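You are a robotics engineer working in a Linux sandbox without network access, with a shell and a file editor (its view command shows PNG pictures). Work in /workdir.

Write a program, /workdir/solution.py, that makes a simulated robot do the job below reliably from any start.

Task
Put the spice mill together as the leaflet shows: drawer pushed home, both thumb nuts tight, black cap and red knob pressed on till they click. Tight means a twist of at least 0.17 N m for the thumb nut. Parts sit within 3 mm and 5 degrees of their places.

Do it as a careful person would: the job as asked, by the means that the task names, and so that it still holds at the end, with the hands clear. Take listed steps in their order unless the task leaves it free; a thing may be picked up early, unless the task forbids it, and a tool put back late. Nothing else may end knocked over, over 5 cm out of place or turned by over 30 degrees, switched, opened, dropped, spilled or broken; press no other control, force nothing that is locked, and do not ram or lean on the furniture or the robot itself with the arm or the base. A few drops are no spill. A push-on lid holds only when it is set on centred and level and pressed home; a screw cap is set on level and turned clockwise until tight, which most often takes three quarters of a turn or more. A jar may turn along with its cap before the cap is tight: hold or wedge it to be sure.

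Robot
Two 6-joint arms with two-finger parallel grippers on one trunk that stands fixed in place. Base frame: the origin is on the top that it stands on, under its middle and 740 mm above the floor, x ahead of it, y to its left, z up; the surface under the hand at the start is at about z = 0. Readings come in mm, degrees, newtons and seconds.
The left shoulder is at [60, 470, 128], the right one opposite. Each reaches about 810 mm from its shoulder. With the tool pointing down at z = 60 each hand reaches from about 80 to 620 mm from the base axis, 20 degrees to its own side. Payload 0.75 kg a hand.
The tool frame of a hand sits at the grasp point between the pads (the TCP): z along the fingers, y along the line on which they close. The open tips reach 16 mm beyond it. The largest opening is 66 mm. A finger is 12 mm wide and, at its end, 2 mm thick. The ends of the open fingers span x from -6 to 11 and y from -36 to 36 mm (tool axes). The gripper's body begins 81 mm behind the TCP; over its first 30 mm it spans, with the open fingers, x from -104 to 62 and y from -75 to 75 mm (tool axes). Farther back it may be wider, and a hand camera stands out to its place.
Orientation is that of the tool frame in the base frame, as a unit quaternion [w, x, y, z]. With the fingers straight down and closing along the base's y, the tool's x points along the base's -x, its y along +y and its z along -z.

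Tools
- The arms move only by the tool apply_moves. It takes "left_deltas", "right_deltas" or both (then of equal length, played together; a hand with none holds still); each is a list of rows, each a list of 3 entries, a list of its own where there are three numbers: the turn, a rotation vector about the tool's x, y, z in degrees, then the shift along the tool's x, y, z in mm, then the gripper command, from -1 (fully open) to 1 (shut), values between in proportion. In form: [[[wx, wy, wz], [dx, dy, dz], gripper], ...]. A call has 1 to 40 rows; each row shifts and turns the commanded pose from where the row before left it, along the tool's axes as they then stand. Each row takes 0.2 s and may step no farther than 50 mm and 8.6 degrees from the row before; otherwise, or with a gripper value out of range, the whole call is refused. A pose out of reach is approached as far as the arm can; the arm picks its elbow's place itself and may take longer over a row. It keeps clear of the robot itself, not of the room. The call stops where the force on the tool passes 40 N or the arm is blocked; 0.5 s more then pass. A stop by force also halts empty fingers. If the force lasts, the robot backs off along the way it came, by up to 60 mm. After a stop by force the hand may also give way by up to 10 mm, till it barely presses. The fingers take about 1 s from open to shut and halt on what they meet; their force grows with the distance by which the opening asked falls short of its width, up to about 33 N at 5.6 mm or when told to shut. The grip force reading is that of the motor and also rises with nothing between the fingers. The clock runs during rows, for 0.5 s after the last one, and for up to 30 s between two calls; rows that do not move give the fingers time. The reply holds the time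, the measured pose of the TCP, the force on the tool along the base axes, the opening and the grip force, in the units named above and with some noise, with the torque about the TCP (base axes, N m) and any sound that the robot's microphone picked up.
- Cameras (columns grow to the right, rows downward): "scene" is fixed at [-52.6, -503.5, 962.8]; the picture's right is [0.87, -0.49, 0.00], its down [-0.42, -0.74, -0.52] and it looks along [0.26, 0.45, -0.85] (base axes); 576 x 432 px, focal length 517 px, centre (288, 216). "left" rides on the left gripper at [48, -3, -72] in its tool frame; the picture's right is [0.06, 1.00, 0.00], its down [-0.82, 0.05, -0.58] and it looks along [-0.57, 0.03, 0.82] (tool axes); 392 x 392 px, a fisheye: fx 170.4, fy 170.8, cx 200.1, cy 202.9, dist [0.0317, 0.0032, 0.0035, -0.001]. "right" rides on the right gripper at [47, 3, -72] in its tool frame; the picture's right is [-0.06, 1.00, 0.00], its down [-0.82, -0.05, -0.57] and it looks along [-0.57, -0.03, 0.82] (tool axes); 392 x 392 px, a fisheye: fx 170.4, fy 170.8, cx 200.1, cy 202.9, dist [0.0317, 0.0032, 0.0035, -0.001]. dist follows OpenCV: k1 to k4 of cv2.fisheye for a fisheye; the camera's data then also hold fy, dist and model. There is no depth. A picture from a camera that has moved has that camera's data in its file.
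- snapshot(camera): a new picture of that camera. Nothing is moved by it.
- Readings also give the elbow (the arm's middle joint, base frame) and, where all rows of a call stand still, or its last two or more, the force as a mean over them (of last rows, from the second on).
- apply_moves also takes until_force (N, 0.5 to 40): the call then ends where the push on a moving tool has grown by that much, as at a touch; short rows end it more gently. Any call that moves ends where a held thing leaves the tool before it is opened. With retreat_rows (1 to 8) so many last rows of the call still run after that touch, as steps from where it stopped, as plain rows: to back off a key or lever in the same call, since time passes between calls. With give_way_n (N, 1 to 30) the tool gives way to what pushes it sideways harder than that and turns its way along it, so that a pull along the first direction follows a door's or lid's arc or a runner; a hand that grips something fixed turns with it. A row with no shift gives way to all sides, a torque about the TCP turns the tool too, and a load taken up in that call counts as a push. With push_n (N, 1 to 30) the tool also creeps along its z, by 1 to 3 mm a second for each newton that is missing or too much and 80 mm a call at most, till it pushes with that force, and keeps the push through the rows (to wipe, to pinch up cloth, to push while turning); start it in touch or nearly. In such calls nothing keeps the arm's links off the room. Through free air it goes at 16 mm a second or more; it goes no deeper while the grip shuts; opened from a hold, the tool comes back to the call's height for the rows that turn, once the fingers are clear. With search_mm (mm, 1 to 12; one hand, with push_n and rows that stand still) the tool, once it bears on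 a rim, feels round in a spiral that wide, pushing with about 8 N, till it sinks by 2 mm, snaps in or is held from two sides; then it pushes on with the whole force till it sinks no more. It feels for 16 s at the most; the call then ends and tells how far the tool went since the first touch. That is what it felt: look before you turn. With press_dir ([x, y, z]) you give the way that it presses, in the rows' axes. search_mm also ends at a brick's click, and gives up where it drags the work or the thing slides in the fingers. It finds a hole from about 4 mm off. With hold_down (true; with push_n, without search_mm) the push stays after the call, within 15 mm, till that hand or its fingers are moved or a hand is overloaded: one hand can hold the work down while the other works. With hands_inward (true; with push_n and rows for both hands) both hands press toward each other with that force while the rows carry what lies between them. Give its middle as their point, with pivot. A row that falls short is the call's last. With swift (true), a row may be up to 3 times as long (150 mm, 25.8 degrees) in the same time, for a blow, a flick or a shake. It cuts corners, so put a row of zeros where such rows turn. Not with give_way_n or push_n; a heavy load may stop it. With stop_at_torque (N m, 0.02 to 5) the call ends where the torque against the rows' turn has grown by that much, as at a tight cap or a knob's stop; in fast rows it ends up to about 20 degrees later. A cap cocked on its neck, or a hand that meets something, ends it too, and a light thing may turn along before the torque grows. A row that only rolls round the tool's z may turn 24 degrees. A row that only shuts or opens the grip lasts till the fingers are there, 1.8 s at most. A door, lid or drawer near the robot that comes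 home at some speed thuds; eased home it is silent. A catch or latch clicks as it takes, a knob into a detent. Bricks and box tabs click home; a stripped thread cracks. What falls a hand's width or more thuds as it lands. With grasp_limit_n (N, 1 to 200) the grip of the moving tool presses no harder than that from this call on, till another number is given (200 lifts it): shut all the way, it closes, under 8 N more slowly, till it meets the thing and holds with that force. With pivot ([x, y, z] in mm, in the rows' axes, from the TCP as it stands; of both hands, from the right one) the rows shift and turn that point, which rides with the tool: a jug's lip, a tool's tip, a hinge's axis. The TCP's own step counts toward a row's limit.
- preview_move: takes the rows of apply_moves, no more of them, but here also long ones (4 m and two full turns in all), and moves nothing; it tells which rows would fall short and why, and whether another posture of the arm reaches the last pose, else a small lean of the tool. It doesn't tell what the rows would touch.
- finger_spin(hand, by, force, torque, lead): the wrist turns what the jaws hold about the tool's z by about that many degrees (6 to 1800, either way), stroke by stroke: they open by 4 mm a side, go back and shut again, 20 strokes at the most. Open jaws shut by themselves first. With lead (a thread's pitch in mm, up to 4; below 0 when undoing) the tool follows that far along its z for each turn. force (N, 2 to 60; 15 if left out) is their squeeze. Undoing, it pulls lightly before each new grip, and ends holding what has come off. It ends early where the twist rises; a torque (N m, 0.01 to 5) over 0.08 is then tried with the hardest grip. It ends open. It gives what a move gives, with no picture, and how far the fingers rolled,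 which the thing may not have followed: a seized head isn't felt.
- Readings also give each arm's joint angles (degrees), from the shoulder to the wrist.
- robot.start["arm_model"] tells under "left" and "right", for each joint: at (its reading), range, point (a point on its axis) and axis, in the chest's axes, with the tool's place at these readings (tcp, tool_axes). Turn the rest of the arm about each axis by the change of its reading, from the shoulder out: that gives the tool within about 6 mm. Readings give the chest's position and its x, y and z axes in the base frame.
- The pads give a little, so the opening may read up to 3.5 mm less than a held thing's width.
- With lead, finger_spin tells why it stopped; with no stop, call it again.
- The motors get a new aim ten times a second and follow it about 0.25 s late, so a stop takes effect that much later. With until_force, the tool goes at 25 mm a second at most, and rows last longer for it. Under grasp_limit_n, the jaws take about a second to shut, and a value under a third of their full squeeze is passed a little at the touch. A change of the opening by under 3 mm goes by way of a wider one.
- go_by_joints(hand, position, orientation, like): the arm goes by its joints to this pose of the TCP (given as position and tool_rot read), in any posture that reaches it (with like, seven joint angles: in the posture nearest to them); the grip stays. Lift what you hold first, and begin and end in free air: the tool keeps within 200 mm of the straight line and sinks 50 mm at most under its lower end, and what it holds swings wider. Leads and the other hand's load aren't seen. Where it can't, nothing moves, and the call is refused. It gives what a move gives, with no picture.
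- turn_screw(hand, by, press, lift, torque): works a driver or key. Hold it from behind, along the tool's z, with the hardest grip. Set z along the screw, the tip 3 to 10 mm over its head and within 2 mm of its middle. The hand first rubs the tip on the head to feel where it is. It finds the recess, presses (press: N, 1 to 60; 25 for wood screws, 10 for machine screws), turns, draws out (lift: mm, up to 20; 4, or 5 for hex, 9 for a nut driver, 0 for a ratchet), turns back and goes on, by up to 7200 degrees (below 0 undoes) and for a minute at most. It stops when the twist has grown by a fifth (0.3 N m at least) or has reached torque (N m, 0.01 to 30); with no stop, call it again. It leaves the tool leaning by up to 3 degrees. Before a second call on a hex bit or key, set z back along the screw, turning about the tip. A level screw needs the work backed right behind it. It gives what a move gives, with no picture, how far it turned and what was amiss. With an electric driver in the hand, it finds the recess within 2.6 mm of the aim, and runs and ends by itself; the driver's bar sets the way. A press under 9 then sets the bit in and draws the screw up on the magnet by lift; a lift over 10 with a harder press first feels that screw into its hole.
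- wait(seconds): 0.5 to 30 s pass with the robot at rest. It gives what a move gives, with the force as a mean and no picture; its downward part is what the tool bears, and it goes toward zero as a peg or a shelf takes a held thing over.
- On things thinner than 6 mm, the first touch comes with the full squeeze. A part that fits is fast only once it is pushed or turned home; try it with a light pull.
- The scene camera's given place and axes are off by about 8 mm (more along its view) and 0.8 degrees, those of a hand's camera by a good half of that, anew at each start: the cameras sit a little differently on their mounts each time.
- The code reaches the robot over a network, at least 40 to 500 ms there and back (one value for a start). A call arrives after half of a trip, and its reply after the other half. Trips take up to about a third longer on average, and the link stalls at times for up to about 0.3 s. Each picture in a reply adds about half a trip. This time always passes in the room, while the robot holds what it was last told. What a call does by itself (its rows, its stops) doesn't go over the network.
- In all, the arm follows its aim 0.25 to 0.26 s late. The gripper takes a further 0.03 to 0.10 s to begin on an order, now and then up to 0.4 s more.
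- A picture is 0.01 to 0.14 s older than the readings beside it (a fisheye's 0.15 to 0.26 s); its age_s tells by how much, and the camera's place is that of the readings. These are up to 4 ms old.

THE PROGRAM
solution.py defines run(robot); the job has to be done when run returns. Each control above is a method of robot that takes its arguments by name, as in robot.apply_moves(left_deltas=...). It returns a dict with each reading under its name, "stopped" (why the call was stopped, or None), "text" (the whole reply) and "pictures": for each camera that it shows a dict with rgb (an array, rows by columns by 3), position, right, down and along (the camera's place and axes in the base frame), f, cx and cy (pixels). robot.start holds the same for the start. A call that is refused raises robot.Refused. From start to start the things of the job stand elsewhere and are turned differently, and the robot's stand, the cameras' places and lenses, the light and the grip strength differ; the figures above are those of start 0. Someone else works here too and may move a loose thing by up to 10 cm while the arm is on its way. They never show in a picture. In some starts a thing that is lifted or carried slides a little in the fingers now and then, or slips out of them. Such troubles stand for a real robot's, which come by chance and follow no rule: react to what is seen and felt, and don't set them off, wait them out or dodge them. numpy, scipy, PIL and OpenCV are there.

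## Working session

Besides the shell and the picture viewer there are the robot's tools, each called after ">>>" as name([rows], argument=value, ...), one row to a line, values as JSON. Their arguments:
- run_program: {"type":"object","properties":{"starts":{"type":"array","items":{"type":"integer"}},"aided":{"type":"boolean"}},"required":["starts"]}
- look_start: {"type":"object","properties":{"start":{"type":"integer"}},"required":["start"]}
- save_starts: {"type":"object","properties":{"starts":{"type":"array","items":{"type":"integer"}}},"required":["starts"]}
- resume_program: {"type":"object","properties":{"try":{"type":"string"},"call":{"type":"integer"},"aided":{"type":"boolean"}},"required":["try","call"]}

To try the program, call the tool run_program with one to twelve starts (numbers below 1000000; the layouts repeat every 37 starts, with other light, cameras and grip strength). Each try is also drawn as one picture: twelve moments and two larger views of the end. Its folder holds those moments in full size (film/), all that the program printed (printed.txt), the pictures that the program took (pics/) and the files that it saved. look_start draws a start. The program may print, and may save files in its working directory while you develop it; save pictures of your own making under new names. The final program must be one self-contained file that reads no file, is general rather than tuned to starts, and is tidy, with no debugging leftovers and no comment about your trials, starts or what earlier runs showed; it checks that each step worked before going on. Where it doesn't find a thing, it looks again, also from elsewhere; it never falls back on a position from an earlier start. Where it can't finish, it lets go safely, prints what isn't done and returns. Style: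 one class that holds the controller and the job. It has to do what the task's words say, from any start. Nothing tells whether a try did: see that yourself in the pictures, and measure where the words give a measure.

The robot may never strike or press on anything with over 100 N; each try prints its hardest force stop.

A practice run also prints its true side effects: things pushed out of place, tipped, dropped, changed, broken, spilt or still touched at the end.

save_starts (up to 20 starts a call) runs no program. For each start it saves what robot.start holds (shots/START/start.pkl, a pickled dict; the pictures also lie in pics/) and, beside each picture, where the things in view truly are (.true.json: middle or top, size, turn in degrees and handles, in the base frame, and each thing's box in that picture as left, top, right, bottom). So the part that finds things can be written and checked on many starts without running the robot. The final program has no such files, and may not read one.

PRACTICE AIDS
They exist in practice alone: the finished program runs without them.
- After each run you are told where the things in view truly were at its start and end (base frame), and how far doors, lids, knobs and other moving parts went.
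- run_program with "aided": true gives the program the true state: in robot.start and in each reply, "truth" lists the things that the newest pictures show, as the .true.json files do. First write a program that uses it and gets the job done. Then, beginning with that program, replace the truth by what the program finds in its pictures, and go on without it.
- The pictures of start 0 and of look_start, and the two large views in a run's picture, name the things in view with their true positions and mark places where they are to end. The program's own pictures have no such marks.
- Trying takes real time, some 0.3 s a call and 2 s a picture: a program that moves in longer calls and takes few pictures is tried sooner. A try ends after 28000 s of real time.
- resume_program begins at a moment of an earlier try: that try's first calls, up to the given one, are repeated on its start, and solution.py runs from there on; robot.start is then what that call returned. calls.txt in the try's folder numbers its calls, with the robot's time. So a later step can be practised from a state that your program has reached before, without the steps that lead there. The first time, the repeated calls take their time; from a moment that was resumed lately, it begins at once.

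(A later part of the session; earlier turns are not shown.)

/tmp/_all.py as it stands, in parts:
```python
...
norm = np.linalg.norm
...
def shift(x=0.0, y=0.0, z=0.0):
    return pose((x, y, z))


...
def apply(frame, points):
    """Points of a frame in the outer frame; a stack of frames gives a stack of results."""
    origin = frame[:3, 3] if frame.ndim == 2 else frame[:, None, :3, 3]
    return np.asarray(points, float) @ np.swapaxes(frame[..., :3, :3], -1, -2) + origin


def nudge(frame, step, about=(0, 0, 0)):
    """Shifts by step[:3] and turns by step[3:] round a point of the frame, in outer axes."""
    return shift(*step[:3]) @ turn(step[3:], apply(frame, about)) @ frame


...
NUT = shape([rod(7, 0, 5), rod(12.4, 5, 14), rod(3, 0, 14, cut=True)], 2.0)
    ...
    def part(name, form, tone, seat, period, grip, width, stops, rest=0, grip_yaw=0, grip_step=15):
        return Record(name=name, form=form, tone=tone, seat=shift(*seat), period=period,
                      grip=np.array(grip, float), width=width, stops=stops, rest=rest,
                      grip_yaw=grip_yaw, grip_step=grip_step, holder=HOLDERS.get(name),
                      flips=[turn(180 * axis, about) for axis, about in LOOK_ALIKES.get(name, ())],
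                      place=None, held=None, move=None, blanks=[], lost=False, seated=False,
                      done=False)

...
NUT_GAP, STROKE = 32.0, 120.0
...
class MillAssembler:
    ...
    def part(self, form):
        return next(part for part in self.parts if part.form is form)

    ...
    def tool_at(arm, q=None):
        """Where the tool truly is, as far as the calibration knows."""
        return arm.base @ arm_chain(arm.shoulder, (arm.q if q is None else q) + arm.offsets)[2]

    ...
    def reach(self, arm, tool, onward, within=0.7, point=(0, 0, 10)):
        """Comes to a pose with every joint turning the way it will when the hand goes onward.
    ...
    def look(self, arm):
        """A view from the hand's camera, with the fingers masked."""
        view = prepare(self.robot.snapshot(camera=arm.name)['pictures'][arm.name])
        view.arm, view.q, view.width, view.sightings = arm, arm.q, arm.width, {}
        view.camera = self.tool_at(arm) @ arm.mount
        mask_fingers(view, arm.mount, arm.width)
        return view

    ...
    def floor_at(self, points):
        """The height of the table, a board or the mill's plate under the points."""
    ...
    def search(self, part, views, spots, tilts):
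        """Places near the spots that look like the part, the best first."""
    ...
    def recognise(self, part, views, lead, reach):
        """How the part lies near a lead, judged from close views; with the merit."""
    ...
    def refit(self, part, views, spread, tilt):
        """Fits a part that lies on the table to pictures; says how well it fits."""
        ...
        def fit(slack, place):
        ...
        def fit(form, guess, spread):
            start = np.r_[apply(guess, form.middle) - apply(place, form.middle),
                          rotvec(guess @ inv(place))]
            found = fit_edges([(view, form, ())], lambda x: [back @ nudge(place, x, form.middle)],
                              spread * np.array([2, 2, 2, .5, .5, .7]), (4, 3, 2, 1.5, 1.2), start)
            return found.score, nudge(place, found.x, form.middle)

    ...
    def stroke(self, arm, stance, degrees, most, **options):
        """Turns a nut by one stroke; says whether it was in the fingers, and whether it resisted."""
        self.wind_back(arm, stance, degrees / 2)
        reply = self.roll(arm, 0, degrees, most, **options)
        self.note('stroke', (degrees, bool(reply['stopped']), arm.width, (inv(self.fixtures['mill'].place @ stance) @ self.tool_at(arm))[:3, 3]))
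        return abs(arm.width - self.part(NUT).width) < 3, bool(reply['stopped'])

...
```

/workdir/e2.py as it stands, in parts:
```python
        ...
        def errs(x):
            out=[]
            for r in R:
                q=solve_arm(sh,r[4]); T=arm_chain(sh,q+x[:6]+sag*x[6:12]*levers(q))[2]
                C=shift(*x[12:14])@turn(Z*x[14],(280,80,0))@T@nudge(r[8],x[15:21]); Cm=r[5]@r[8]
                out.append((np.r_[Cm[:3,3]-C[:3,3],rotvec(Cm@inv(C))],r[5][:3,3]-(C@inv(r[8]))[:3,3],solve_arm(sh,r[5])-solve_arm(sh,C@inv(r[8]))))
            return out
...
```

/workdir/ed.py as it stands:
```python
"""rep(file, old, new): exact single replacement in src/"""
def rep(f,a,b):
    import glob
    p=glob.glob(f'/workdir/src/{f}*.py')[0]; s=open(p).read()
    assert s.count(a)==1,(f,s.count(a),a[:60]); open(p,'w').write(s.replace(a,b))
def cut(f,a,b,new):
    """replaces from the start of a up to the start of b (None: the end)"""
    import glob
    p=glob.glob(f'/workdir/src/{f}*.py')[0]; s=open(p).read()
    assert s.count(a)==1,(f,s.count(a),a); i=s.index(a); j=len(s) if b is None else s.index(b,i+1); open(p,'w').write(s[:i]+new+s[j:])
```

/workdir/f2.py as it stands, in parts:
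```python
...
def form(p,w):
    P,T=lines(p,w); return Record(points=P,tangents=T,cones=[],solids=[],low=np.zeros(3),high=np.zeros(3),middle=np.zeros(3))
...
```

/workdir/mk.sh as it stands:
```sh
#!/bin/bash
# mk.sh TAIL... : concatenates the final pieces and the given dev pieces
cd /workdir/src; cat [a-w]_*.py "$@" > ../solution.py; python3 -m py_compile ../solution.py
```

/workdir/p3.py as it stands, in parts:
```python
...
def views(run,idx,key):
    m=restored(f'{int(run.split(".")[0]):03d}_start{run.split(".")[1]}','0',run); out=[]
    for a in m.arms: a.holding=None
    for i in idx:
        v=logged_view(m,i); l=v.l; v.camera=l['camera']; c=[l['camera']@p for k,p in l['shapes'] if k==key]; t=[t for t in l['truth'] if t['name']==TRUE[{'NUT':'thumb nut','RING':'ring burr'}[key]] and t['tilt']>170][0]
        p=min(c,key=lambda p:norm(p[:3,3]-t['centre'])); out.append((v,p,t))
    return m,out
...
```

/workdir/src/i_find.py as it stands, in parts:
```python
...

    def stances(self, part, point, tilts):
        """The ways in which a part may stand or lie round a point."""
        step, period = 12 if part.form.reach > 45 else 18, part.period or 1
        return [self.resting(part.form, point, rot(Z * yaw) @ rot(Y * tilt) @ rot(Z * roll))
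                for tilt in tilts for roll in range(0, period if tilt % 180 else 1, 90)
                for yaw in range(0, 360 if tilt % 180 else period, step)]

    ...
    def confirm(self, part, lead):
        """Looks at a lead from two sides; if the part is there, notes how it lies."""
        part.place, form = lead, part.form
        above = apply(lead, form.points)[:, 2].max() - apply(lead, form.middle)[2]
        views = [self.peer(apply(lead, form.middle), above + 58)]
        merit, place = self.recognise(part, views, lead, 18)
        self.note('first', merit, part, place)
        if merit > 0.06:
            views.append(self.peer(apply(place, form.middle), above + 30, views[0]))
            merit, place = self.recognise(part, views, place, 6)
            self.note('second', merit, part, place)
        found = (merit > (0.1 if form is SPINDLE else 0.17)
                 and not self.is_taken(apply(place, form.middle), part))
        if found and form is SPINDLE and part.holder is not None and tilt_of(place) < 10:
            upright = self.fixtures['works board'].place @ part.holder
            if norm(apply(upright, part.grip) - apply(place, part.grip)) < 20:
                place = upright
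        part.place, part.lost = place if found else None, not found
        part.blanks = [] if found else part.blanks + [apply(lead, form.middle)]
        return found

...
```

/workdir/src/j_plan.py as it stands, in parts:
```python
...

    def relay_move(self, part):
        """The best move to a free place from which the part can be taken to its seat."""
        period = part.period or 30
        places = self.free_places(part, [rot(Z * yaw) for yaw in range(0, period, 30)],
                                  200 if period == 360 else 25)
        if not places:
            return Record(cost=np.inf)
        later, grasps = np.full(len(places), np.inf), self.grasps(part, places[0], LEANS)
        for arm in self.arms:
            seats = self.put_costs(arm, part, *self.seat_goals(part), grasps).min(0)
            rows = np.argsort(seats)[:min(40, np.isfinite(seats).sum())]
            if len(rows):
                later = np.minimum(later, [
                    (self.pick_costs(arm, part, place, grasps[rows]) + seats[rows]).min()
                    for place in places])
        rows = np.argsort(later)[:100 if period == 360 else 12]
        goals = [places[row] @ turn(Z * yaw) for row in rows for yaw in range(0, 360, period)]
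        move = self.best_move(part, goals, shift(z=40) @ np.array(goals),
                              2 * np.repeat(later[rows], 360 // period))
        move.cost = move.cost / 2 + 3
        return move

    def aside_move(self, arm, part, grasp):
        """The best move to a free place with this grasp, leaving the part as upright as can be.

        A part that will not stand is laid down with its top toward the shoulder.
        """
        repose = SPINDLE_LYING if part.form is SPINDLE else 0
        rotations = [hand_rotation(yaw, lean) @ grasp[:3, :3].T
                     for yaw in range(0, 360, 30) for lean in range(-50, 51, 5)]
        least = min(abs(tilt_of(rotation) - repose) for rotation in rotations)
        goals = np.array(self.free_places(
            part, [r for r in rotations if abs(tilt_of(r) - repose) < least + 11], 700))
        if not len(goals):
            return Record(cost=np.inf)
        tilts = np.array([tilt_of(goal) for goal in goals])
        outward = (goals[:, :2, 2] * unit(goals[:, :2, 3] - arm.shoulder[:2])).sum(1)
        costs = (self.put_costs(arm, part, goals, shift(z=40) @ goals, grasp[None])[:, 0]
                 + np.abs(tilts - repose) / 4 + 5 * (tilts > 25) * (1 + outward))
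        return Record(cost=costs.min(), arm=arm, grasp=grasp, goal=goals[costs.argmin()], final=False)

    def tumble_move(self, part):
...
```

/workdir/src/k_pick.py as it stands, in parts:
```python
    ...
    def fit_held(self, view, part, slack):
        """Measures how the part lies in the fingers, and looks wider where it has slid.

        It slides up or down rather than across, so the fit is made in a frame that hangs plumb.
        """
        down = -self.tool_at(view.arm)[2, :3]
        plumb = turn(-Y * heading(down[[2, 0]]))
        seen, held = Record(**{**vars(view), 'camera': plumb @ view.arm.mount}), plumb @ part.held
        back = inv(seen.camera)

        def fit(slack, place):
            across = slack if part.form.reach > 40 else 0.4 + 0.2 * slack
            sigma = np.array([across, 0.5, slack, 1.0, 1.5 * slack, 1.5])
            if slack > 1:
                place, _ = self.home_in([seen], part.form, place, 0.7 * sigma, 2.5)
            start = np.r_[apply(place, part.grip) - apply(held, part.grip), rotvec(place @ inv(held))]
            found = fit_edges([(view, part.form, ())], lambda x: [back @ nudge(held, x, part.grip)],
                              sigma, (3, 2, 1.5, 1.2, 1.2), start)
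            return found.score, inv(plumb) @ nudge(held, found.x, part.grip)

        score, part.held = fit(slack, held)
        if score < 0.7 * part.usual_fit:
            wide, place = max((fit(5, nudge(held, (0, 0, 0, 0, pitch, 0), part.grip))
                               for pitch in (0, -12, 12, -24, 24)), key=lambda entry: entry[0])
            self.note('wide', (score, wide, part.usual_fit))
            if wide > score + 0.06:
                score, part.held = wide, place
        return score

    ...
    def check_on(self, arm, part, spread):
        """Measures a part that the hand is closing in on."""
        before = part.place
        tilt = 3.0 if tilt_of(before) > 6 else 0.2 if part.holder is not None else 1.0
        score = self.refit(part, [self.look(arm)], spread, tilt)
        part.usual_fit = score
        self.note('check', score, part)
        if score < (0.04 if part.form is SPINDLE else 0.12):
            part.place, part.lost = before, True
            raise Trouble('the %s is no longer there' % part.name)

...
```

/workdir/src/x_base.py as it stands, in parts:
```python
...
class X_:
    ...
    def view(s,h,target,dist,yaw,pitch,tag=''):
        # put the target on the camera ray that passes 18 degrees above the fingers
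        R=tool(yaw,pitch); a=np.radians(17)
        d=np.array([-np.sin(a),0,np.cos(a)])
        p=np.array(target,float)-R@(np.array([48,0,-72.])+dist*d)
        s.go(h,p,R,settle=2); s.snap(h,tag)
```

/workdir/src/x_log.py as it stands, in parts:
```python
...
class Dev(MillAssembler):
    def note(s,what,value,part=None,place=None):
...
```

```bash
cd /workdir && cat src/l_fit.py src/m_screw.py src/n_drawer.py src/p_job.py
```

```text
    # ------------------------------------------------------------ fitting parts on

    def measure(self, arm, part, goal, slack=2.0):
        """Looks where the held part is; gives its pose against a goal in the mill's frame."""
        view = self.look(arm)
        if part.form is SPINDLE:
            a = self.fit_slide(view, part)
            if a < 0.045 and part.holder is not None:
                raise Trouble('the spindle has shifted in the fingers')
        else:
            a = self.fit_held(view, part, slack / 2)
        b = self.fit_mill(view, slack)
        miss = inv(self.fixtures['mill'].place @ goal) @ self.tool_at(arm) @ part.held
        self.note('measure', (a, b, miss[:3, 3], rotvec(miss)), part)
        return miss

    def align(self, arm, part, goal, within, onward=-Z, point=0 * Z):
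        """Brings a point of the held part in line with a goal in the mill's frame, by eye."""
        mill = self.fixtures['mill']
        for _ in range(3):
            self.reach(arm, mill.place @ goal @ inv(part.held), mill.place[:3, :3] @ onward, 1.2,
                       apply(part.held, point))
            miss = self.measure(arm, part, goal)
            if norm(np.cross(apply(miss, point) - point, onward)) < within and norm(rotvec(miss)) < 1.8:
                return

    def press(self, arm, force, steps=(pose(),) * 2, **options):
        """Pushes straight down."""
        reply = self.send(arm, steps, push_n=force,
                          press_dir=(-self.tool_at(arm)[2, :3]).tolist(), **options)
        self.relax(arm)
        return reply

    def lower(self, arm, part, goal):
        mill, goal = self.fixtures['mill'], goal @ shift(z=part.rest)
        for _ in range(3):
            self.go_on(arm, mill.place @ goal @ shift(z=-3) @ inv(part.held),
                       until_force=min(7 + 1.5 * norm(arm.force), 38))
            if self.measure(arm, part, goal)[2, 3] < 3:
                return
            self.press(arm, 8, search_mm=3)
            if self.measure(arm, part, goal)[2, 3] < 3:
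                return
        raise Trouble('the %s does not go down' % part.name)

    def bring(self, arm, part, goal):
        mill = self.fixtures['mill']
        if part.form is SPINDLE and part.holder is None:
            self.park(arm)
            a = self.fit_held(self.look(arm), part, 3.0)
            self.note('parked', a, part)
        self.travel(arm, mill.place @ goal @ shift(z=part.stops[0] + 14) @ inv(part.held))
        self.measure(arm, part, goal, 5)
        for stop in part.stops:
            self.align(arm, part, goal @ shift(z=stop + 3), 0.6 if part.width < 30 else 0.9)

    def fit_seated(self, view, part, goal, reach):
        """Measures how a part sits near its goal on the mill; says whether it is seen there."""
        part.sits, part.seated = goal, True
        self.fit_mill(view, 3)
        mill, out = self.fixtures['mill'].place, way_out(part)
        back, item = inv(view.camera) @ mill, (view, part.form, self.covers(view.camera, [part]))
        found = max((fit_edges([item], lambda x: [back @ nudge(goal, x)],
                               np.r_[1 + 0.5 * reach * np.abs(out), 1.5, 1.5, 5], (2, 1.5, 1.2, 1.2),
                               np.r_[way * out, 0, 0, 0]) for way in range(0, reach + 1, 3)),
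                    key=lambda fit: fit.score - 0.006 * min(abs(fit.x[:3] @ out), 6))
        part.sits = nudge(goal, found.x)
        self.move_mill(mill)
        self.note('inspect', (found.score, found.x), part)
        return found.score > {'spindle': 0.125, 'thumb nut': 0.2}.get(part.name, 0.15)

    def inspect(self, view, part, goal, most=np.inf, reach=6):
        """How far a part stands out of its seat; if it is not seen, or seems to stand out by
        more than most, it is also looked at from elsewhere."""
        top, seen = apply(self.fixtures['mill'].place @ goal, part.form.high * Z), []
        for looks_left in (2, 1, 0):
            if self.fit_seated(view, part, goal, reach):
                seen.append((part.sits - part.seat)[:3, 3] @ way_out(part))
            if seen and (seen[-1] < most or len(seen) == 2 or not looks_left):
                return min(seen)
            if looks_left:
                view = self.peer(top, 60, view)
        part.seated, part.lost = False, True
        raise Trouble('the %s is not on the mill' % part.name)

    def leave(self, arm, part, goal, most=np.inf):
        """Lets go of a part on the mill and looks at it from above."""
        self.release(arm, part)
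        part.sits, part.seated = goal, True
        self.lift(arm)
        return self.inspect(self.look(arm), part, goal, most)

    # ------------------------------------------------------------ working on what is in place

    def stance_at(self, point, yaws, leans, opening, but, pads, sweep=0, back=None):
        """The arm and its pose in the mill's frame that put the pads best at a point of the mill.

        sweep is the roll that has to be free to either side; back is the way from the point to
        where the hand comes from, if that is not along the fingers.
        """
        mill = self.fixtures['mill'].place
        stances = [(yaw, lean) for lean in leans for yaw in yaws]
        tools = np.array([mill @ pose(point, hand_rotation(*stance)) @ shift(*-np.array(pads))
                          for stance in stances])
        backs = tools @ shift(z=-RUN_UP - 17) if back is None else pose(mill[:3, :3] @ back) @ tools
        options = []
        for arm in self.arms:
            costs = self.posture_costs(arm, tools, backs, opening, but)
            for row in np.flatnonzero(np.isfinite(costs)):
                q = self.joints_for(arm, tools[row])
                rolled = q + np.outer(np.linspace(-sweep, sweep, 9), np.eye(6)[5])
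                if np.abs(rolled[:, 5]).max() < 170:
                    gap = self.clearance(arm, rolled, opening, but).min() if sweep else 9
                    cost = (costs[row] + norm(q - arm.q) / 150 + 0.5 * max(6 - gap, 0) ** 2
                            + (sweep * stances[row][1] / 400) ** 2)
                    options.append((cost, arm, tools[row]))
        if not options:
            raise Trouble('no hand gets at the mill there')
        _, arm, tool = min(options, key=lambda option: option[0])
        self.note('stance', (_, arm.name, (inv(mill) @ tool)[:3, 2], (inv(mill) @ tool)[:3, 0]))
        return arm, inv(mill) @ tool

    def straddle(self, arm, stance, opening):
        """Brings the open fingers down to a stance in the mill's frame, checking by eye."""
        mill = self.fixtures['mill']
        self.take_turn(arm)
        self.set_opening(arm, opening)
        self.travel(arm, mill.place @ stance @ shift(z=-RUN_UP - 17))
        self.fit_mill(self.look(arm), 5)
        for _ in range(3):
            self.reach(arm, mill.place @ stance @ shift(z=-17), (mill.place @ stance)[:3, 2], 1.0)
            self.fit_mill(self.look(arm), 2)
            miss = (inv(self.tool_at(arm)) @ mill.place @ stance)[:3, 3]
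            self.note('straddle', miss)
            if norm(miss[:2]) < 1.2:
                break
        self.close_in(arm, mill.place @ stance)

    def roll(self, arm, opening, degrees, most, **options):
        """Sets the fingers, then turns the last joint alone."""
        count = int(np.ceil(abs(degrees) / most + 1e-6))
        reply = self.send(arm, [opening] + [turn(Z * degrees / count)] * count, **options)
        arm.aim = arm.q if reply['stopped'] else arm.aim + degrees * np.eye(6)[5]
        return reply

    def wind_back(self, arm, stance, degrees):
        """Turns the open fingers to so far before a stance, and undoes the hand's drift from it."""
        goal = self.line_to(arm, self.fixtures['mill'].place @ stance)[-1] - degrees * np.eye(6)[5]
        self.roll(arm, NUT_GAP, goal[5] - arm.q[5], 24)
        for share in (0.6, 0.8, 0.8):
            drift = (self.tool_at(arm) - self.tool_at(arm, goal))[:3, 3]
            if norm(drift) > 2.7:
                self.follow(arm, [arm.q + share * (goal - arm.q)], 8)
                self.note('   recentre', (drift, (self.tool_at(arm) - self.tool_at(arm, goal))[:3, 3]))

    def stroke(self, arm, stance, degrees, most, **options):
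        """Turns a nut by one stroke; says whether it was in the fingers, and whether it resisted."""
        self.wind_back(arm, stance, degrees / 2)
        reply = self.roll(arm, 0, degrees, most, **options)
        self.note('stroke', (degrees, bool(reply['stopped']), arm.width, (inv(self.fixtures['mill'].place @ stance) @ self.tool_at(arm))[:3, 3]))
        return abs(arm.width - self.part(NUT).width) < 3, bool(reply['stopped'])

    def nut_height(self, arm, stance, nut):
        """Opens the fingers round a nut, and looks how high it stands over its seat."""
        self.relax(arm)
        self.wind_back(arm, stance, 0)
        if not self.fit_seated(self.look(arm), nut, nut.seat, 6):
            self.lift(arm)
            self.inspect(self.look(arm), nut, nut.seat)
            raise Trouble('the fingers came off the %s' % nut.name)
        return (nut.sits - nut.seat)[2, 3]

    def run_down(self, arm, stance, nut):
        """Spins a nut down its stud with long strokes and a light grip."""
        for count in range(32):
            held, stopped = self.stroke(arm, stance, STROKE, 22, stop_at_torque=0.12, grasp_limit_n=12)
            if stopped or not held or count > 17 or count % 8 == 0:
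                if self.nut_height(arm, stance, nut) < (1.8 if stopped or not held else 0.6):
                    return
        raise Trouble('the %s does not run down' % nut.name)

    def tighten(self, arm, stance, nut):
        """Turns a nut with short strokes and the hardest grip, till it has resisted three times
        or has had more turns than its thread has left."""
        stops = strokes = 0
        for _ in range(24):
            held, stopped = self.stroke(arm, stance, 48, 3, stop_at_torque=0.25, grasp_limit_n=200)
            stops, strokes = stops + (held and stopped), strokes + held
            if stopped or not held:
                self.nut_height(arm, stance, nut)
            if stops == 3 or strokes == 18:
                return
        raise Trouble('the fingers do not stay on the %s' % nut.name)

    def screw_down(self, nut):
        arm, stance = self.stance_at(apply(nut.seat, 12 * Z), range(0, 360, 10), range(0, 17, 2),
                                     NUT_GAP, [nut], (1.5, 0, 10.5), STROKE / 2)
        self.straddle(arm, stance, NUT_GAP)
        self.run_down(arm, stance, nut)
        self.tighten(arm, stance, nut)
        self.relax(arm)
        self.set_opening(arm, NUT_GAP)
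        self.glide(arm, self.tool_at(arm) @ shift(z=-30), 10)
        if self.inspect(self.look(arm), nut, nut.seat, 1.8) > 1.8:
            raise Trouble('the %s does not get tight' % nut.name)

    def pinch(self, point, yaws, opening, but, twist=0):
        """Shuts the fingers round a point of the mill, which centres and squares what is there.

        They may then twist that round the spindle. Gives its width.
        """
        arm, stance = self.stance_at(point, yaws, LEANS, opening, but, (PAD_X, 0, PAD_Z))
        self.straddle(arm, stance, opening)
        self.set_opening(arm, 0)
        width = arm.width
        self.note('pinched', (arm.width, arm.force))
        if twist:
            self.glide(arm, self.fixtures['mill'].place @ turn(Z * twist) @ stance, 8)
            self.relax(arm)
        self.set_opening(arm, opening)
        self.glide(arm, self.tool_at(arm) @ shift(z=-30), 10)
        return width

    def square_spindle(self):
        """Turns the spindle till the fingers lie flat on its square, in line with the mill."""
        for twist in (0, 30, 0, 30, 0):
            width = self.pinch(SPINDLE_SQUARE, range(-twist, 360 - twist, 90), 22,
                               [self.part(SPINDLE)], twist)
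            if twist == 0 and width < 5.4:
                return

    # ------------------------------------------------------------ the drawer

    def clear_the_way(self, part):
        """Moves a part aside if it lies where the drawer has to pass."""
        self.put_aside()
        if part.lost:
            self.look_for(part)
        x, y, z = apply(inv(self.fixtures['mill'].place) @ part.place, part.form.points).T
        if np.any((np.abs(x) < 35) & (y > -190) & (y < -50) & (z > 16)):
            move = self.relay_move(part)
            if np.isfinite(move.cost):
                self.pick(move.arm, part, move.grasp)
                self.set_down(move.arm, part, move.goal)

    def slide_in(self, drawer):
        """Slides the drawer into its slot, nose first, as far as the fingers have room."""
        arm, goal = self.fetch(drawer)
        mill = self.fixtures['mill']
        entry = drawer.seat @ shift(0, -DRAWER_ENTRY, 0.8) @ turn(-2 * X, DRAWER_NOSE)
        self.travel(arm, mill.place @ shift(0, -14, 36) @ entry @ inv(drawer.held))
        self.measure(arm, drawer, entry, 5)
        self.align(arm, drawer, entry, 1.0, DOWN_AND_IN, DRAWER_NOSE)
        for step in (shift(y=17) @ entry @ turn(X, DRAWER_NOSE), goal @ shift(z=0.8)):
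            for _ in range(2):
                self.go_on(arm, mill.place @ step @ inv(drawer.held))
                short = -self.measure(arm, drawer, step, 4)[1, 3]
                if short < 6:
                    break
            else:
                break
        if step[1, 3] - short < entry[1, 3] + 10:
            for back in (3, 10):
                self.relax(arm)
                self.glide(arm, mill.place @ shift(y=-back) @ entry @ inv(drawer.held), 8)
            raise Trouble('the drawer does not go into its slot')
        self.leave(arm, drawer, shift(y=step[1, 3] - short - goal[1, 3]) @ goal)

    def drawer_gap(self, drawer):
        """Looks how far the drawer stands out."""
        knob = apply(self.fixtures['mill'].place @ drawer.seat, DRAWER_KNOB)
        return self.inspect(self.peer(knob, 75), drawer, drawer.seat, reach=84)

    def push_stance(self, drawer, gap):
        """The arm and the stance that push the drawer in farthest, and the gap that is left."""
        for left in range(0, max(int(gap) - 8, 1), 12):
            with suppress(Trouble):
                return *self.stance_at(apply(drawer.seat, DRAWER_KNOB - (left + 5) * Y),
                                       range(0, 181, 15), LEANS, 0, [drawer], (PAD_X, 0, 6),
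                                       back=(left - gap - 14) * Y), left
        raise Trouble('no hand gets at the drawer')

    def push_home(self, drawer):
        """Pushes on the drawer's knob with the shut fingers."""
        mill, gap, beyond = self.fixtures['mill'], (drawer.seat - drawer.sits)[1, 3], 3
        for _ in range(5):
            arm, stance, left = self.push_stance(drawer, gap)
            start = shift(y=left - gap - 9) @ stance
            self.take_turn(arm)
            self.set_opening(arm, 45)
            self.travel(arm, mill.place @ shift(0, -12, 34) @ start)
            self.fit_mill(self.look(arm), 5)
            self.set_opening(arm, 0)
            self.reach(arm, mill.place @ start, mill.place[:3, :3] @ DOWN_AND_IN, 1.2)
            self.go_on(arm, mill.place @ shift(y=beyond * (left == 0)) @ stance)
            self.note('pushed', ((inv(mill.place @ stance) @ self.tool_at(arm))[:3, 3], arm.force))
            self.relax(arm)
            self.glide(arm, mill.place @ shift(0, -16, 16) @ stance, 10)
            drawer.sits = drawer.seat @ shift(y=-left)
            gap, beyond = self.drawer_gap(drawer), beyond + 3 * (left == 0)
            if gap < 2 and left == 0:
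                return
        raise Trouble('the drawer does not go home')

    # ------------------------------------------------------------ the job

    def push_till_click(self, arm, forces):
        for force in forces:
            if not self.clicked:
                self.press(arm, force, [pose()] * 12)

    def set_on(self, part):
        """Puts a part on the mill from above; the knob and the cap are pressed till they click."""
        arm, goal = self.fetch(part)
        self.bring(arm, part, goal)
        self.clicked = False
        self.lower(arm, part, goal)
        if part.form is KNOB or part.form is CAP:
            self.push_till_click(arm, (9, 15, 22))
            part.done = self.clicked
        proud = self.leave(arm, part, goal, part.rest + 4.5)
        if part.form is NUT and proud < -0.5:
            part.seated, part.place = False, part.place @ part.flips[0]
            raise Trouble('the %s is upside down and slides down its stud' % part.name)
        if proud > part.rest + 4.5:
            part.seated = False
            raise Trouble('the %s does not sit right' % part.name)

    def press_home(self, part):
        """Presses on top of a part with the shut fingers till it clicks."""
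        top = apply(part.sits, part.form.high * Z)
        arm, stance = self.stance_at(top + 2 * Z, range(0, 360, 30), (0, 10, 20), 0, [part],
                                     (PAD_X, 0, TIP))
        self.clicked = False
        self.straddle(arm, stance, 0)
        self.push_till_click(arm, (12, 20, 30))
        self.lift(arm)
        if not self.clicked:
            raise Trouble('the %s does not click' % part.name)

    def square_crank(self):
        """Turns the crank back to its mark by its knob, if it has moved off."""
        crank, knob = self.part(CRANK), self.part(KNOB)
        crank.done = False
        for _ in range(3):
            view = self.peer(apply(self.fixtures['mill'].place @ crank.sits, 35 * X), 70)
            self.inspect(view, crank, turn(Z * heading(crank.sits[:3, 0])) @ crank.seat)
            yaw = heading(crank.sits[:3, 0])
            knob.sits = turn(Z * yaw) @ shift(*KNOB_SEAT)
            self.move_mill(self.fixtures['mill'].place)
            if abs(yaw) < 2:
                crank.done = True
                return
            opening = min(40 + 2.5 * abs(yaw), 66)
            self.pinch(KNOB_SEAT + knob.grip, (0, 180), opening, [knob])
            crank.sits, knob.sits = turn(-Z * yaw) @ crank.sits, turn(-Z * yaw) @ knob.sits
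        raise Trouble('the crank does not stay at its mark')

    def install(self, part):
        """Does the leaflet's step for a part, or what is left of it."""
        form = part.form
        if form is CRANK and not part.seated and len(self.free_arms()) == 2:
            self.square_spindle()
        if form is KNOB:
            part.seat = turn(Z * heading(self.part(CRANK).sits[:3, 0])) @ shift(*KNOB_SEAT)
        if not part.seated:
            (self.slide_in if form is DRAWER else self.set_on)(part)
        if form is DRAWER:
            self.push_home(part)
        elif form is NUT:
            self.screw_down(part)
        elif (form is KNOB or form is CAP) and not part.done:
            self.press_home(part)
        part.done = True

    def check_drawer(self):
        drawer = self.part(DRAWER)
        drawer.done = False
        if self.drawer_gap(drawer) > 2.5:
            self.push_home(drawer)
        drawer.done = True

    def put_aside(self):
        """Sets down what the hands hold."""
        for arm in self.arms:
            if arm.holding is not None:
                move = self.aside_move(arm, arm.holding, inv(arm.holding.held))
                if np.isinf(move.cost):
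                    raise Trouble('there is no room for the %s' % arm.holding.name)
                self.take_turn(arm)
                self.set_down(arm, arm.holding, move.goal)

    def raise_hands(self):
        """Opens the fingers where they are shut on something fixed, and lifts hands that are low."""
        for arm in self.arms:
            if self.tool_at(arm)[2, 3] < 225:
                self.relax(arm)
                if arm.holding is None and arm.grip == 1:
                    self.set_opening(arm, min(arm.width + 9, 66))
                self.lift(arm, 45)

    def withdraw(self):
        self.mill_lost = False
        self.raise_hands()
        self.put_aside()
        for arm in sorted(self.arms, key=lambda arm: arm.side * self.tool_at(arm)[1, 3]):
            self.park(arm)

    def recover(self, regrip):
        """Gets the hands clear after a trouble, and finds the mill if it has been moved."""
        held = [arm.holding for arm in self.arms if arm.holding is not None]
        for part in held:
            part.holder = None
        self.raise_hands()
        if self.mill_lost:
            self.find_mill()
        if regrip and not any(part.form is SPINDLE for part in held):
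            self.put_aside()

    def persist(self, step, *things):
        """Does a step, and tries it again from where a trouble has left things."""
        for attempt in range(ATTEMPTS):
            self.whim = 0.5 * attempt
            for arm in self.arms:
                arm.reluctance = self.random.uniform(0, max(attempt - 1, 0))
            try:
                if attempt:
                    self.recover(attempt % 3 == 0)
                return step(*things)
            except Trouble as trouble:
                self.note('TROUBLE', str(trouble))
                if attempt == ATTEMPTS - 1:
                    raise

    def prepare_table(self):
        self.persist(self.survey)
        self.persist(self.find_parts)
        self.views = []
        self.share_out_nuts()
        for part in self.parts[1:]:
            self.persist(self.clear_the_way, part)

    def build(self):
        for part in self.parts:
            if not part.done:
                self.persist(self.install, part)
        self.persist(self.square_crank)
        self.persist(self.check_drawer)

    def run(self):
        try:
            self.prepare_table()
            self.build()
        except Trouble as trouble:
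            print('Stopped, because %s.' % trouble)
        try:
            self.persist(self.withdraw)
        except Trouble as trouble:
            print('The hands are not clear, because %s.' % trouble)
        undone = [part.name for part in self.parts if not part.done]
        print('Not done: %s.' % ', '.join(undone) if undone else 'The spice mill is put together.')


def run(robot):
    MillAssembler(robot).run()
```

```bash
cd /workdir && cat src/e_hand.py src/x_log.py src/x9.py pl3.py; sed -n 1,60p src/b_shape.py
```

```text
# ---------------------------------------------------------------- the hand

TIP = 16.0
PAD_X, PAD_Z = 3.5, 10.0
FINGER_LINES = (((8.5, 0, 16), (-1.1, 0, 16), 6), ((-1.1, 0, 16), (-24, 6.33, -47.1), 24),
                ((8.5, 2.28, 16), (16.74, 18.87, -24.1), 16))
FINGER_CORNERS = np.array([(8.5, 0, 16), (-1.1, 0, 16), (8.5, 2.3, 16), (-27, 6.5, -56),
                           (-20, 8, -80), (20, 23, -36), (30, 24, -45), (33, 24, -55),
                           (30, 5, -47), (20, 26, -80)])


def finger_edges(width):
    """The fingers' outline as the hand camera sees it, in the tool's frame."""
    points, tangents = [], []
    for side in (-1, 1):
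        for a, b, count in FINGER_LINES:
            a, b = ((np.array(p) + Y * width / 2) * (1, side, 1) for p in (a, b))
            along = (np.arange(count)[:, None] + 0.7) / (count + 0.4)
            points.append(a + along * (b - a))
            tangents.append(np.tile(unit(b - a), (count, 1)))
    return wire(points, tangents)


def mask_fingers(view, mount, width):
    """Marks the fingers and the gripper's body as not free in a hand camera's view."""
    taken = np.zeros(view.free.shape, np.uint8)
    along = np.linspace(0, 1, 8)[:, None, None, None]
    for side in (-1, 1):
        corners = (FINGER_CORNERS + Y * width / 2) * (1, side, 1)
        filled = (corners[:, None] * along + corners[None] * (1 - along)).reshape(-1, 3)
        pixels = project(view.lens, apply(inv(mount), filled))
        cv2.fillConvexPoly(taken, cv2.convexHull(np.round(pixels).astype(np.int32)), 1)
    taken[335:] = 1
    view.free = view.free * (cv2.dilate(taken, np.ones((5, 5), np.uint8)) == 0)
    view.fields = {}


def find_mount(views, nominal):
    """The camera's true seat on the hand, from views that show the fingers."""
    forms = [finger_edges(view.width) for view in views]
    offsets = np.stack(np.meshgrid(*[np.arange(-13, 14, 1.0)] * 3), -1).reshape(-1, 3)
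    score = -0.0002 * (offsets ** 2).sum(1)
    for view, form in zip(views, forms):
        pixels, normals, _ = image_normals(view.lens,
                                           apply(inv(nominal), form.points - offsets[:, None]),
                                           (form.tangents @ nominal[:3, :3])[None])
        score = score + edge_support(view, pixels, normals, 1.0).mean(1)
    found = fit_edges([(view, form, ()) for view, form in zip(views, forms)],
                      lambda x: [inv(nudge(nominal, x))] * len(views),
                      (12, 12, 12, 1, 1, 1), (2, 1.5, 1.2, 1.2),
                      np.r_[offsets[score.argmax()], 0, 0, 0])
    return nudge(nominal, found.x), found.score


def hand_balls(width):
    """Balls (x, y, z, radius) that fill the hand, in the tool's frame."""
    balls = []
    for z in (14.5, 11, 7, 2, -4, -11, -18, -25, -34, -45, -58, -70):
        back = min(TIP - z, 66)
        radius = min(1.15 + 0.157 * back, 10)
        low, high = -1.1 - 0.363 * back + radius, 8.5 + 0.2 * back - radius
        if -40 < z < 0:
            balls += [(x, side * (width / 2 + 0.1 * back + 2 * radius - 2), z, 2)
                      for x in (low - radius + 2, high + radius - 2) for side in (-1, 1)]
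        high += 9 * (z < -40)
        for x in np.linspace(low, high, 2 + int((high - low) / radius / 1.6)):
            balls += [(x, side * (width / 2 + 0.1 * back + radius), z, radius) for side in (-1, 1)]
    balls += [(x, y, -92, 15) for x in (-20, 0, 20) for y in np.linspace(-62, 62, 8)]
    balls += [(x, y, -76, 10) for x in (-14, 14) for y in np.linspace(-60, 60, 7)]
    balls += [(52, 0, -78, 13), (38, 0, -88, 10), (-80, 0, -128, 30), (-50, 0, -130, 22),
              (0, 0, -125, 34), (0, 0, -160, 36), (0, 0, -200, 40)]
    balls = np.array(balls, float)
    balls[:, 3] += 0.04 * np.maximum(-balls[:, 2], 0)
    return balls


import time,pickle,os,glob,copy
np.set_printoptions(precision=2,suppress=True,linewidth=200)
class Logger:
    def __init__(s,robot):
        s.r=robot; s.start=robot.start; s.Refused=robot.Refused; s.calls=[]; s.log=[]; s.last=robot.start; s.tag=''; s.notes=[]; s.truth=robot.start.get('truth'); s.base=0; s.f=open('notes.txt','w')
    def __getattr__(s,name):
        def call(**kw):
            t=time.time(); r=getattr(s.r,name)(**kw)
            lean={k:v for k,v in r.items() if k not in('pictures','truth')}
            s.calls.append((name,kw,lean,time.time()-t,s.tag))
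            if name=='snapshot':
                s.log.append(dict(cam=kw['camera'],tag=s.tag,pic=r['pictures'][kw['camera']],truth=r.get('truth'),read={k:v for k,v in s.last.items() if k not in('pictures','truth')},call=len(s.calls)))
                s.truth=r.get('truth')
            elif 't' in r:
                s.last=r
                opts={k:v for k,v in kw.items() if 'deltas' not in k and name!='go_by_joints'}
                if r.get('stopped') or set(opts)-{'grasp_limit_n'} or any(w in r['text'].lower() for w in('sound','heard','click','thud')):
                    s.say('   call',s.base+len(s.calls),name,opts,'STOP',r.get('stopped'),'|',' / '.join(l for l in r['text'].split('\n') if not l.startswith(('left_','right_','chest','t:'))))
            return r
        return call
    def say(s,*a): print(*a,file=s.f,flush=True)
    def save(s): pickle.dump(dict(log=s.log,calls=s.calls,start=dict(s.start),notes=s.notes,base=s.base),open('log.pkl','wb'))
TRUE={'drawer':'mill drawer','ring burr':'ring burr','spindle':'burr spindle','hopper':'copper hopper','bridge':'mill bridge','thumb nut':'thumb nut','spacer':'spacer collar','crank':'mill crank','red knob':'crank knob','black cap':'spindle cap'}
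FORMS={k:v for k,v in globals().items() if isinstance(v,Record) and hasattr(v,'solids')}
class P(pickle.Pickler):
    def persistent_id(s,o):
        if isinstance(o,Logger): return 'robot'
        if isinstance(o,Record):
            for k,v in FORMS.items():
                if v is o: return k
class U(pickle.Unpickler):
    def persistent_load(s,k): return s.robot if k=='robot' else FORMS[k]
def rel_truth(truth,name):
    if not truth: return ''
    mill=[t for t in truth if 'body' in t['name']]
    if not mill: return ''
    M=pose([*mill[0]['centre'][:2],0],rot(Z*mill[0]['yaw']))@shift(0,27.5)
    return ' '.join(f"true{apply(inv(M),t['centre']).round(1)} y{wrap(t['yaw']-mill[0]['yaw']):.0f} t{t['tilt']}" for t in truth if t['name']==TRUE[name] and norm(apply(inv(M),t['centre'])[:2])<170)
def off_truth(truth,part):
    ts=[t for t in truth or [] if t['name']==TRUE[part.name]]
    if not ts: return ''
    c=apply(part.place,part.form.middle); t=min(ts,key=lambda t:norm(c-t['centre']))
    return f" err{(c-t['centre']).round()} T{t['tilt']}"+(f" y{wrap(heading(part.place[:3,0])-t['yaw'],part.period):.0f}" if part.period else '')
class Dev(MillAssembler):
    def note(s,what,value,part=None,place=None):
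        if place is not None:
            kept,part.place=part.place,place; s.note(what,value,part); part.place=kept; return
        if what=='TROUBLE':
            s.troubles=getattr(s,'troubles',0)+1
            if s.troubles>16: s.robot.say('TROUBLE',value); raise RuntimeError('too many troubles')
        lg=s.robot; f=lambda v: ' '.join(map(f,v)) if isinstance(v,tuple) else ('%.2f'%v if isinstance(v,float) else str(v))
        o=f'{lg.base+len(lg.calls)} p{len(lg.log)-1} {lg.last["t"]:.0f}s {part.name if part else ""} {what} {f(value)}'
        if part is not None:
            if part.place is not None and not part.seated: o+=f' @{apply(part.place,part.form.middle).round(1)} t{tilt_of(part.place):.1f}'+off_truth(lg.truth,part)
            elif part.held is not None and part.place is None: o+=f' held{apply(part.held,part.grip).round(1)} ax{np.degrees(part.held[:2,2]).round(1)} '+rel_truth(lg.truth,part.name)
            else: o+=' '+rel_truth(lg.truth,part.name)
        lg.say(o)
        if lg.log:
            arm=s.arms[lg.log[-1]['cam']=='right']
            if lg.log[-1]['call']==len(lg.calls):
                cam=s.tool_at(arm)@arm.mount; key=lambda form:[k for k,v in FORMS.items() if v is form][0]
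                lg.log[-1]['shapes']=[(key(t.form),inv(cam)@t.place) for t in s.parts+[s.fixtures['mill']] if t.place is not None]+([(key(arm.holding.form),inv(arm.mount)@arm.holding.held)] if arm.holding else [])
                lg.log[-1].update(mount=arm.mount,camera=cam,tag=what)
    def checkpoint(s,name):
        views,s.views=s.views,[]
        with open(f'ck_{name}.pkl','wb') as f: P(f).dump((vars(s),s.robot.base+len(s.robot.calls)))
        s.views=views; s.robot.say('CHECKPOINT',name,s.robot.base+len(s.robot.calls))
    @classmethod
    def restore(cls,lg,run,name):
        with open(glob.glob(f'/workdir/runs/{run}/ck_{name}.pkl')[0],'rb') as f: u=U(f); u.robot=lg; d,lg.base=u.load()
        m=cls.__new__(cls); vars(m).update(d)
        for p,q in zip(m.parts,part_list()): vars(p).update({k:v for k,v in vars(q).items() if k not in('place','held','seated','move','lost','done','seat','holder')})
        m.whim=0.0; m.troubles=0
        for a in m.arms: a.reluctance=0.0
        return m
    def true_parts(s,truth):
        for name,tn in TRUE.items():
            ts=[t for t in truth if t['name']==tn]
            for part,t in zip([p for p in s.parts if p.name==name],ts):
                part.place=pose(t['centre'],rot(Z*t['yaw']))@shift(*-part.form.middle)
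    def install(s,part):
        s.robot.say('=====',part.name); super().install(part); s.checkpoint(str([p is part for p in s.parts].index(True)+1))
    def prepare_table(s):
        if not s.parts[0].place is None: return
        super().prepare_table(); s.checkpoint('0')
def guarded(f):
    def run(robot):
        import traceback
        lg=Logger(robot); t0=time.time()
        try: f(lg)
        except Exception: lg.say(traceback.format_exc()[-900:]); print('CRASH')
        finally: lg.say('END t',lg.last['t'],'cpu',round(time.process_time()),'real',round(time.time()-t0),'in calls',round(sum(c[3] for c in lg.calls)),'MB',__import__('resource').getrusage(0).ru_maxrss//1024); lg.save()
    return run


@guarded
def run(lg):
    Dev(lg).run()
"""pl3.py [START:k ...] : plans for the parts given up in run 36"""
from off import *
CASES=sys.argv[1:] or '0:0 6:0 0:4 10:4 6:4 0:10 1:3 10:8 10:2 3:2 6:2 9:2 0:9 1:10'.split()
for c in CASES:
    s,k=c.split(':'); m=restored(f'036_start{s}','d'+k,f'36.{s}'); part=m.parts[int(k)]; m.note=lambda *a:None
    if part.place is None: print(c,'unknown'); continue
    o=f'{c} {part.name} {apply(part.place,part.form.middle).round()} t{tilt_of(part.place):.0f} low{(lambda p:(p[:,2]-m.floor_at(p)).min())(apply(part.place,part.form.points)):.1f}'
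    t0=time.process_time()
    try:
        mv=m.plan(part); tool=part.place@mv.grasp; put=mv.goal@mv.grasp
        o+=f" cost {mv.cost:.0f} {mv.arm.name} final {mv.final} w{getattr(mv,'width',0):.0f} lean {180-tilt_of(tool):.0f}/{180-tilt_of(put):.0f} -> {apply(mv.goal,part.form.middle).round()} t{tilt_of(mv.goal):.0f}"
    except Trouble:
        g=m.grasps(part,part.place,[s*(tilt_of(part.place)-k) for s in(1,-1) for k in range(0,46,9)]); tools=part.place@g; o+=' NONE'
        for arm in m.arms:
            ok=[(T,m.joints_for(arm,T,3)) for T in tools if T[2,2]<-.6]; ok=[(T,q) for T,q in ok if q is not None]
            if ok:
                q=np.array([q for _,q in ok]); a=m.clearance(arm,q,opening_for(part)); b=m.clearance(arm,q,opening_for(part),[part]); o+=f' | {arm.name} {len(ok)} gap {a.max():.1f} without {b.max():.1f}'
    print(o,f'{time.process_time()-t0:.0f}s')


# ---------------------------------------------------------------- shapes

def box(x, y, z, cut=False, edges=True, mouth=Z):
    """A block; one that is cut out of the solids before it is open toward mouth."""
    low, high = np.array([x, y, z], float).T
    return Record(kind='box', low=low, high=high, cut=cut, edges=edges, beyond=30 * cut * mouth)


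def lathe(profile, at=(0, 0), cut=False, edges=True, axis=2):
    """A solid of revolution from (height, radius) pairs; it runs along z, or along y."""
    frame = shift(at[0], at[1]) if axis == 2 else shift(at[0], 0, at[1]) @ turn(-90 * X)
    return Record(kind='lathe', profile=np.array(profile, float), frame=frame, cut=cut,
                  edges=edges)


def rod(radius, low, high, **more):
    return lathe([(low, radius), (high, radius)], **more)


def depth_in(solid, points):
    """About how far the points lie inside a solid; below zero outside."""
    if solid.kind == 'box':
        d = np.minimum(points - (solid.low + np.minimum(solid.beyond, 0)),
                       solid.high + np.maximum(solid.beyond, 0) - points)
        return np.minimum(np.minimum(d[..., 0], d[..., 1]), d[..., 2])
    local = apply(inv(solid.frame), points)
    heights, radii = solid.profile.T
    z = local[..., 2]
    across = np.interp(z, heights, radii) - np.hypot(local[..., 0], local[..., 1])
    return np.minimum(across, np.minimum(z - heights[0], heights[-1] + 30 * solid.cut - z))


def depth_in_shape(form, points):
    depth = np.full(points.shape[:-1], -1e3)
    for solid in form.solids:
        inside = depth_in(solid, points)
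        if solid.cut:
            depth = np.minimum(depth, -inside - 0.01)
        else:
            depth = np.maximum(depth, inside)
    return depth


def shape(solids, spacing=5.0, probes=30):
    """Samples the creases of the solids, and notes the cones whose outline depends on the view."""
    points, tangents, cones, corners = [], [], [], []
    for solid in solids:
        if solid.kind == 'box':
            ends = (solid.low, solid.high)
            corners += ends
            for a in range(3 * solid.edges):
                b, c = (a + 1) % 3, (a + 2) % 3
                count = int(round((solid.high[a] - solid.low[a]) / spacing))
                for i, j in ((0, 0), (0, 1), (1, 0), (1, 1)):
                    line = np.zeros((count, 3))
                    line[:, a] = np.interp(np.arange(count) + 0.5, (0, count),
                                           (solid.low[a], solid.high[a]))
                    line[:, b], line[:, c] = ends[i][b], ends[j][c]
```

```bash
cd /workdir && python3 - <<'EOF'
import glob,re,numpy as np
offs=[];errs=[]
for f in sorted(glob.glob('runs/037_*/notes.txt')):
    o=[]
    for l in open(f):
        m=re.search(r'stroke (\S+) (\S+) (\S+) \[(.*?)\]',l)
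        if m and float(m[1])>100: o.append(np.hypot(*np.array(m[4].split(),float)[:2]))
        m=re.search(r' check .*err\[(.*?)\]',l)
        if m: errs.append(np.array(m[1].split(),float))
    if o: print(f[5:17],len(o),np.percentile(o,[50,90,100]).round(1))
e=np.array(errs); print(np.percentile(e[:,2],[1,5,25,50,75,95,99]))
EOF
grep -n "ring burr" runs/037_start14/notes.txt | cut -c1-170 | sed -n 3,24p
```

```text
037_start13/ 47 [ 3.7 11.9 14.8]
037_start14/ 31 [2.2 3.4 3.8]
037_start19/ 38 [3.1 4.3 5.8]
037_start2/n 34 [2.8 4.6 7.4]
037_start23/ 36 [2.9 3.9 8.8]
037_start5/n 17 [4.2 5.3 5.4]
037_start7/n 34 [2.9 3.7 6.7]
[-5. -3. -1.  0.  1.  2.  4.]
13:69 p30 134s ring burr first 0.03 @[ 426.9 -319.2   13.6] t34.3 err[ -32. -615.    1.] T0 y-21
14:75 p33 148s ring burr first 0.09 @[ 370.2 -174.9   20.5] t91.4 err[ -89. -471.    8.] T0 y40
15:77 p34 153s ring burr second 0.01 @[ 379.4 -180.    24.1] t114.9 err[ -80. -476.   11.] T0 y-29
16:79 p35 156s ring burr first 0.05 @[ 347.7 -148.7   29.6] t94.0 err[-111. -445.   17.] T0 y42
17:116 p52 204s ring burr first 0.62 @[452.7 301.3  16.8] t1.8 err[-6.  5.  4.] T0 y-1
18:118 p53 210s ring burr second 0.57 @[453.  301.4  15.8] t1.2 err[-6.  5.  3.] T0 y-0
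90:===== ring burr
92:308 p111 469s ring burr check 0.44 @[454.  301.5  13.2] t0.5 err[-5.  6.  0.] T0 y-0
96:318 p112 481s ring burr check 0.42 @[453.1 301.9  12.2] t0.4 err[-6.  6. -1.] T0 y-1
98:321 p113 484s ring burr check 0.39 @[453.3 301.5  14.1] t0.4 err[-6.  6.  1.] T0 y-1
99:322 p113 485s ring burr shut 37.40 @[453.3 301.5  14.1] t0.4 err[-6.  6.  1.] T0 y-1
101:324 p114 487s ring burr held 0.23 held[ 1.9  0.5 10.5] ax[-18.5  -0.5] 
103:326 p115 493s ring burr measure 0.18 0.40 [-5.95  1.72 65.52] [-1.71  0.86  0.54] held[ 1.9  1.3 13.1] ax[-17.9  -1.3] true[  2.9  -3.6 150. ] y103 t0
106:330 p116 497s ring burr measure 0.18 0.39 [ 0.12  0.15 -1.27] [-0.3  -0.11  0.34] held[ 1.8  1.6 12.9] ax[-18.2  -1.9] true[ -2.5  -1.5 136. ] y102 t2
109:334 p117 501s ring burr measure 0.17 0.42 [-0.19 -0.12  1.79] [-0.31 -0.1   0.46] held[ 2.   1.6 12.3] ax[-18.3  -2.3] true[ -2.4  -2.5 103. ] y102 t2
112:336 p118 504s ring burr measure 0.15 0.43 [-0.52 -1.21  2.62] [-0.93 -0.42 -1.19] held[ 2.4  1.4 11.6] ax[-19.4  -2.9] true[-0.6 -1.2 87. ] y101 t2
113:340 p119 509s ring burr inspect 0.29 [-1.51 -0.73  6.55 -1.01 -0.58 -0.13] true[-0.9  0.8 86. ] y101 t0
114:343 p120 513s ring burr inspect 0.45 [-0.5  -0.15  4.84 -0.83 -0.46  9.9 ] true[-0.9  0.8 86. ] y101 t0
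115:343 p120 513s  TROUBLE the ring burr does not sit right
116:===== ring burr
118:349 p121 525s ring burr check 0.36 @[357.1 -53.7  87.6] t0.7 err[-5.  0.  2.] T0 y-0
120:353 p122 529s ring burr check 0.30 @[357.1 -53.6  87.1] t1.0 err[-5.  0.  1.] T0 y-0
```

```bash
cd /workdir && cat > /tmp/e.py <<'EOF'
from ed import *
rep('i_find','''    def stances(self, part, point, tilts):''','''    def unsunk(self, form, place, view, slack):
        """The place, drawn toward the camera where it lies deeper than slack in the floor."""
        points = apply(place, form.points)
        depth = self.floor_at(points).min() - points[:, 2].min() - slack
        sight = view.camera[:3, 3] - apply(place, form.middle)
        return shift(*sight / max(sight[2], 40) * max(depth, 0)) @ place

    def stances(self, part, point, tilts):''')
rep('i_find','''            merit, place = self.recognise(part, views, place, 6)
            self.note('second', merit, part, place)
''','''            merit, place = self.recognise(part, views, place, 6)
            self.note('second', merit, part, place)
            place = self.unsunk(form, place, views[1], 1.5)
''')
rep('k_pick','''        score = self.refit(part, [self.look(arm)], spread, tilt)
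        part.usual_fit = score
''','''        view = self.look(arm)
        score = part.usual_fit = self.refit(part, [view], spread, tilt)
        part.place = self.unsunk(part.form, part.place, view, 4.5)
''')
rep('k_pick','''            wide, place = max((fit(5, nudge(held, (0, 0, 0, 0, pitch, 0), part.grip))
                               for pitch in (0, -12, 12, -24, 24)), key=lambda entry: entry[0])
''','''            turns = [(pitch, 0) for pitch in (0, -12, 12, -24, 24)]
            turns += [(0, yaw) for yaw in (-6, 6, -12, 12, -20, 20) if part.period]
            wide, place = max((fit(5, nudge(held, (0, 0, 0, 0, *way), part.grip)) for way in turns),
                              key=lambda entry: entry[0])
''')
rep('m_screw','''        return abs(arm.width - self.part(NUT).width) < 3, bool(reply['stopped'])
''','''        drift = (self.tool_at(arm) - self.fixtures['mill'].place @ stance)[:2, 3]
        return abs(arm.width - self.part(NUT).width) < 3, bool(reply['stopped']), norm(drift)
''')
rep('m_screw','''        """Turns a nut by one stroke; says whether it was in the fingers, and whether it resisted."""
''','''        """Turns a nut by one stroke; says whether it was in the fingers, whether it resisted, and
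        how far off its stance the hand has come."""
''')
rep('m_screw','''            held, stopped = self.stroke(arm, stance, STROKE, 22, stop_at_torque=0.12, grasp_limit_n=12)
            if stopped or not held or count > 17 or count % 8 == 0:
''','''            held, stopped, drift = self.stroke(arm, stance, STROKE, 22, stop_at_torque=0.12,
                                               grasp_limit_n=12)
            if stopped or not held or drift > 5.5 or count > 17 or count % 5 == 0:
''')
rep('m_screw','''            held, stopped = self.stroke(arm, stance, 48, 3, stop_at_torque=0.25, grasp_limit_n=200)
            stops, strokes = stops + (held and stopped), strokes + held
            if stopped or not held:
''','''            held, stopped, drift = self.stroke(arm, stance, 48, 3, stop_at_torque=0.25,
                                               grasp_limit_n=200)
            stops, strokes = stops + (held and stopped), strokes + held
            if stopped or not held or drift > 5.5:
''')
rep('j_plan','''    def relay_move(self, part):''','''    def fringe_costs(self, places):
        """Costs of places from which a part that tips or rolls would soon be out of reach."""
        spots = np.array(places)[:, :2, 3]
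        inner = np.min([norm(spots - arm.shoulder[:2], axis=1) for arm in self.arms], axis=0)
        return (np.maximum(260 - inner, 0) + np.maximum(200 - spots[:, 0], 0)) / 12

    def relay_move(self, part):''')
rep('j_plan','''        rows = np.argsort(later)[:100 if period == 360 else 12]
''','''        later += self.fringe_costs(places) / 4
        rows = np.argsort(later)[:100 if period == 360 else 12]
''')
rep('j_plan','''                 + np.abs(tilts - repose) / 4 + 5 * (tilts > 25) * (1 + outward))
''','''                 + np.abs(tilts - repose) / 4 + 5 * (tilts > 25) * (1 + outward)
                 + self.fringe_costs(goals))
''')
EOF
PYTHONPATH=. python3 /tmp/e.py && ./mk.sh x_log.py x9.py && cat n.sh
```

```text
#!/bin/bash
# n.sh RUN [start] : notes without noise
cat /workdir/runs/$(printf %03d ${1%%.*})_start${2:-*}/notes.txt | grep -v '  reach' | sed -E 's/\| (left|right) joints allow[^/]*//; s/ \/ stopped in row.*//; s/; the commanded pose.*got//; s/; the commanded pose is now the measured one//; s/the force on the tool changed by as much as was asked/FORCE/; s/STOP None//; s/apply_moves //; s/, .press_dir.: \[[^]]*\]//; s/stopped in row ([0-9]+) \((left|right) hand\)/r\1/; s/  +/ /g' | grep -vE "^ call [0-9]+ \{[^}]*\} *$" | cut -c1-${W:-210}
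```

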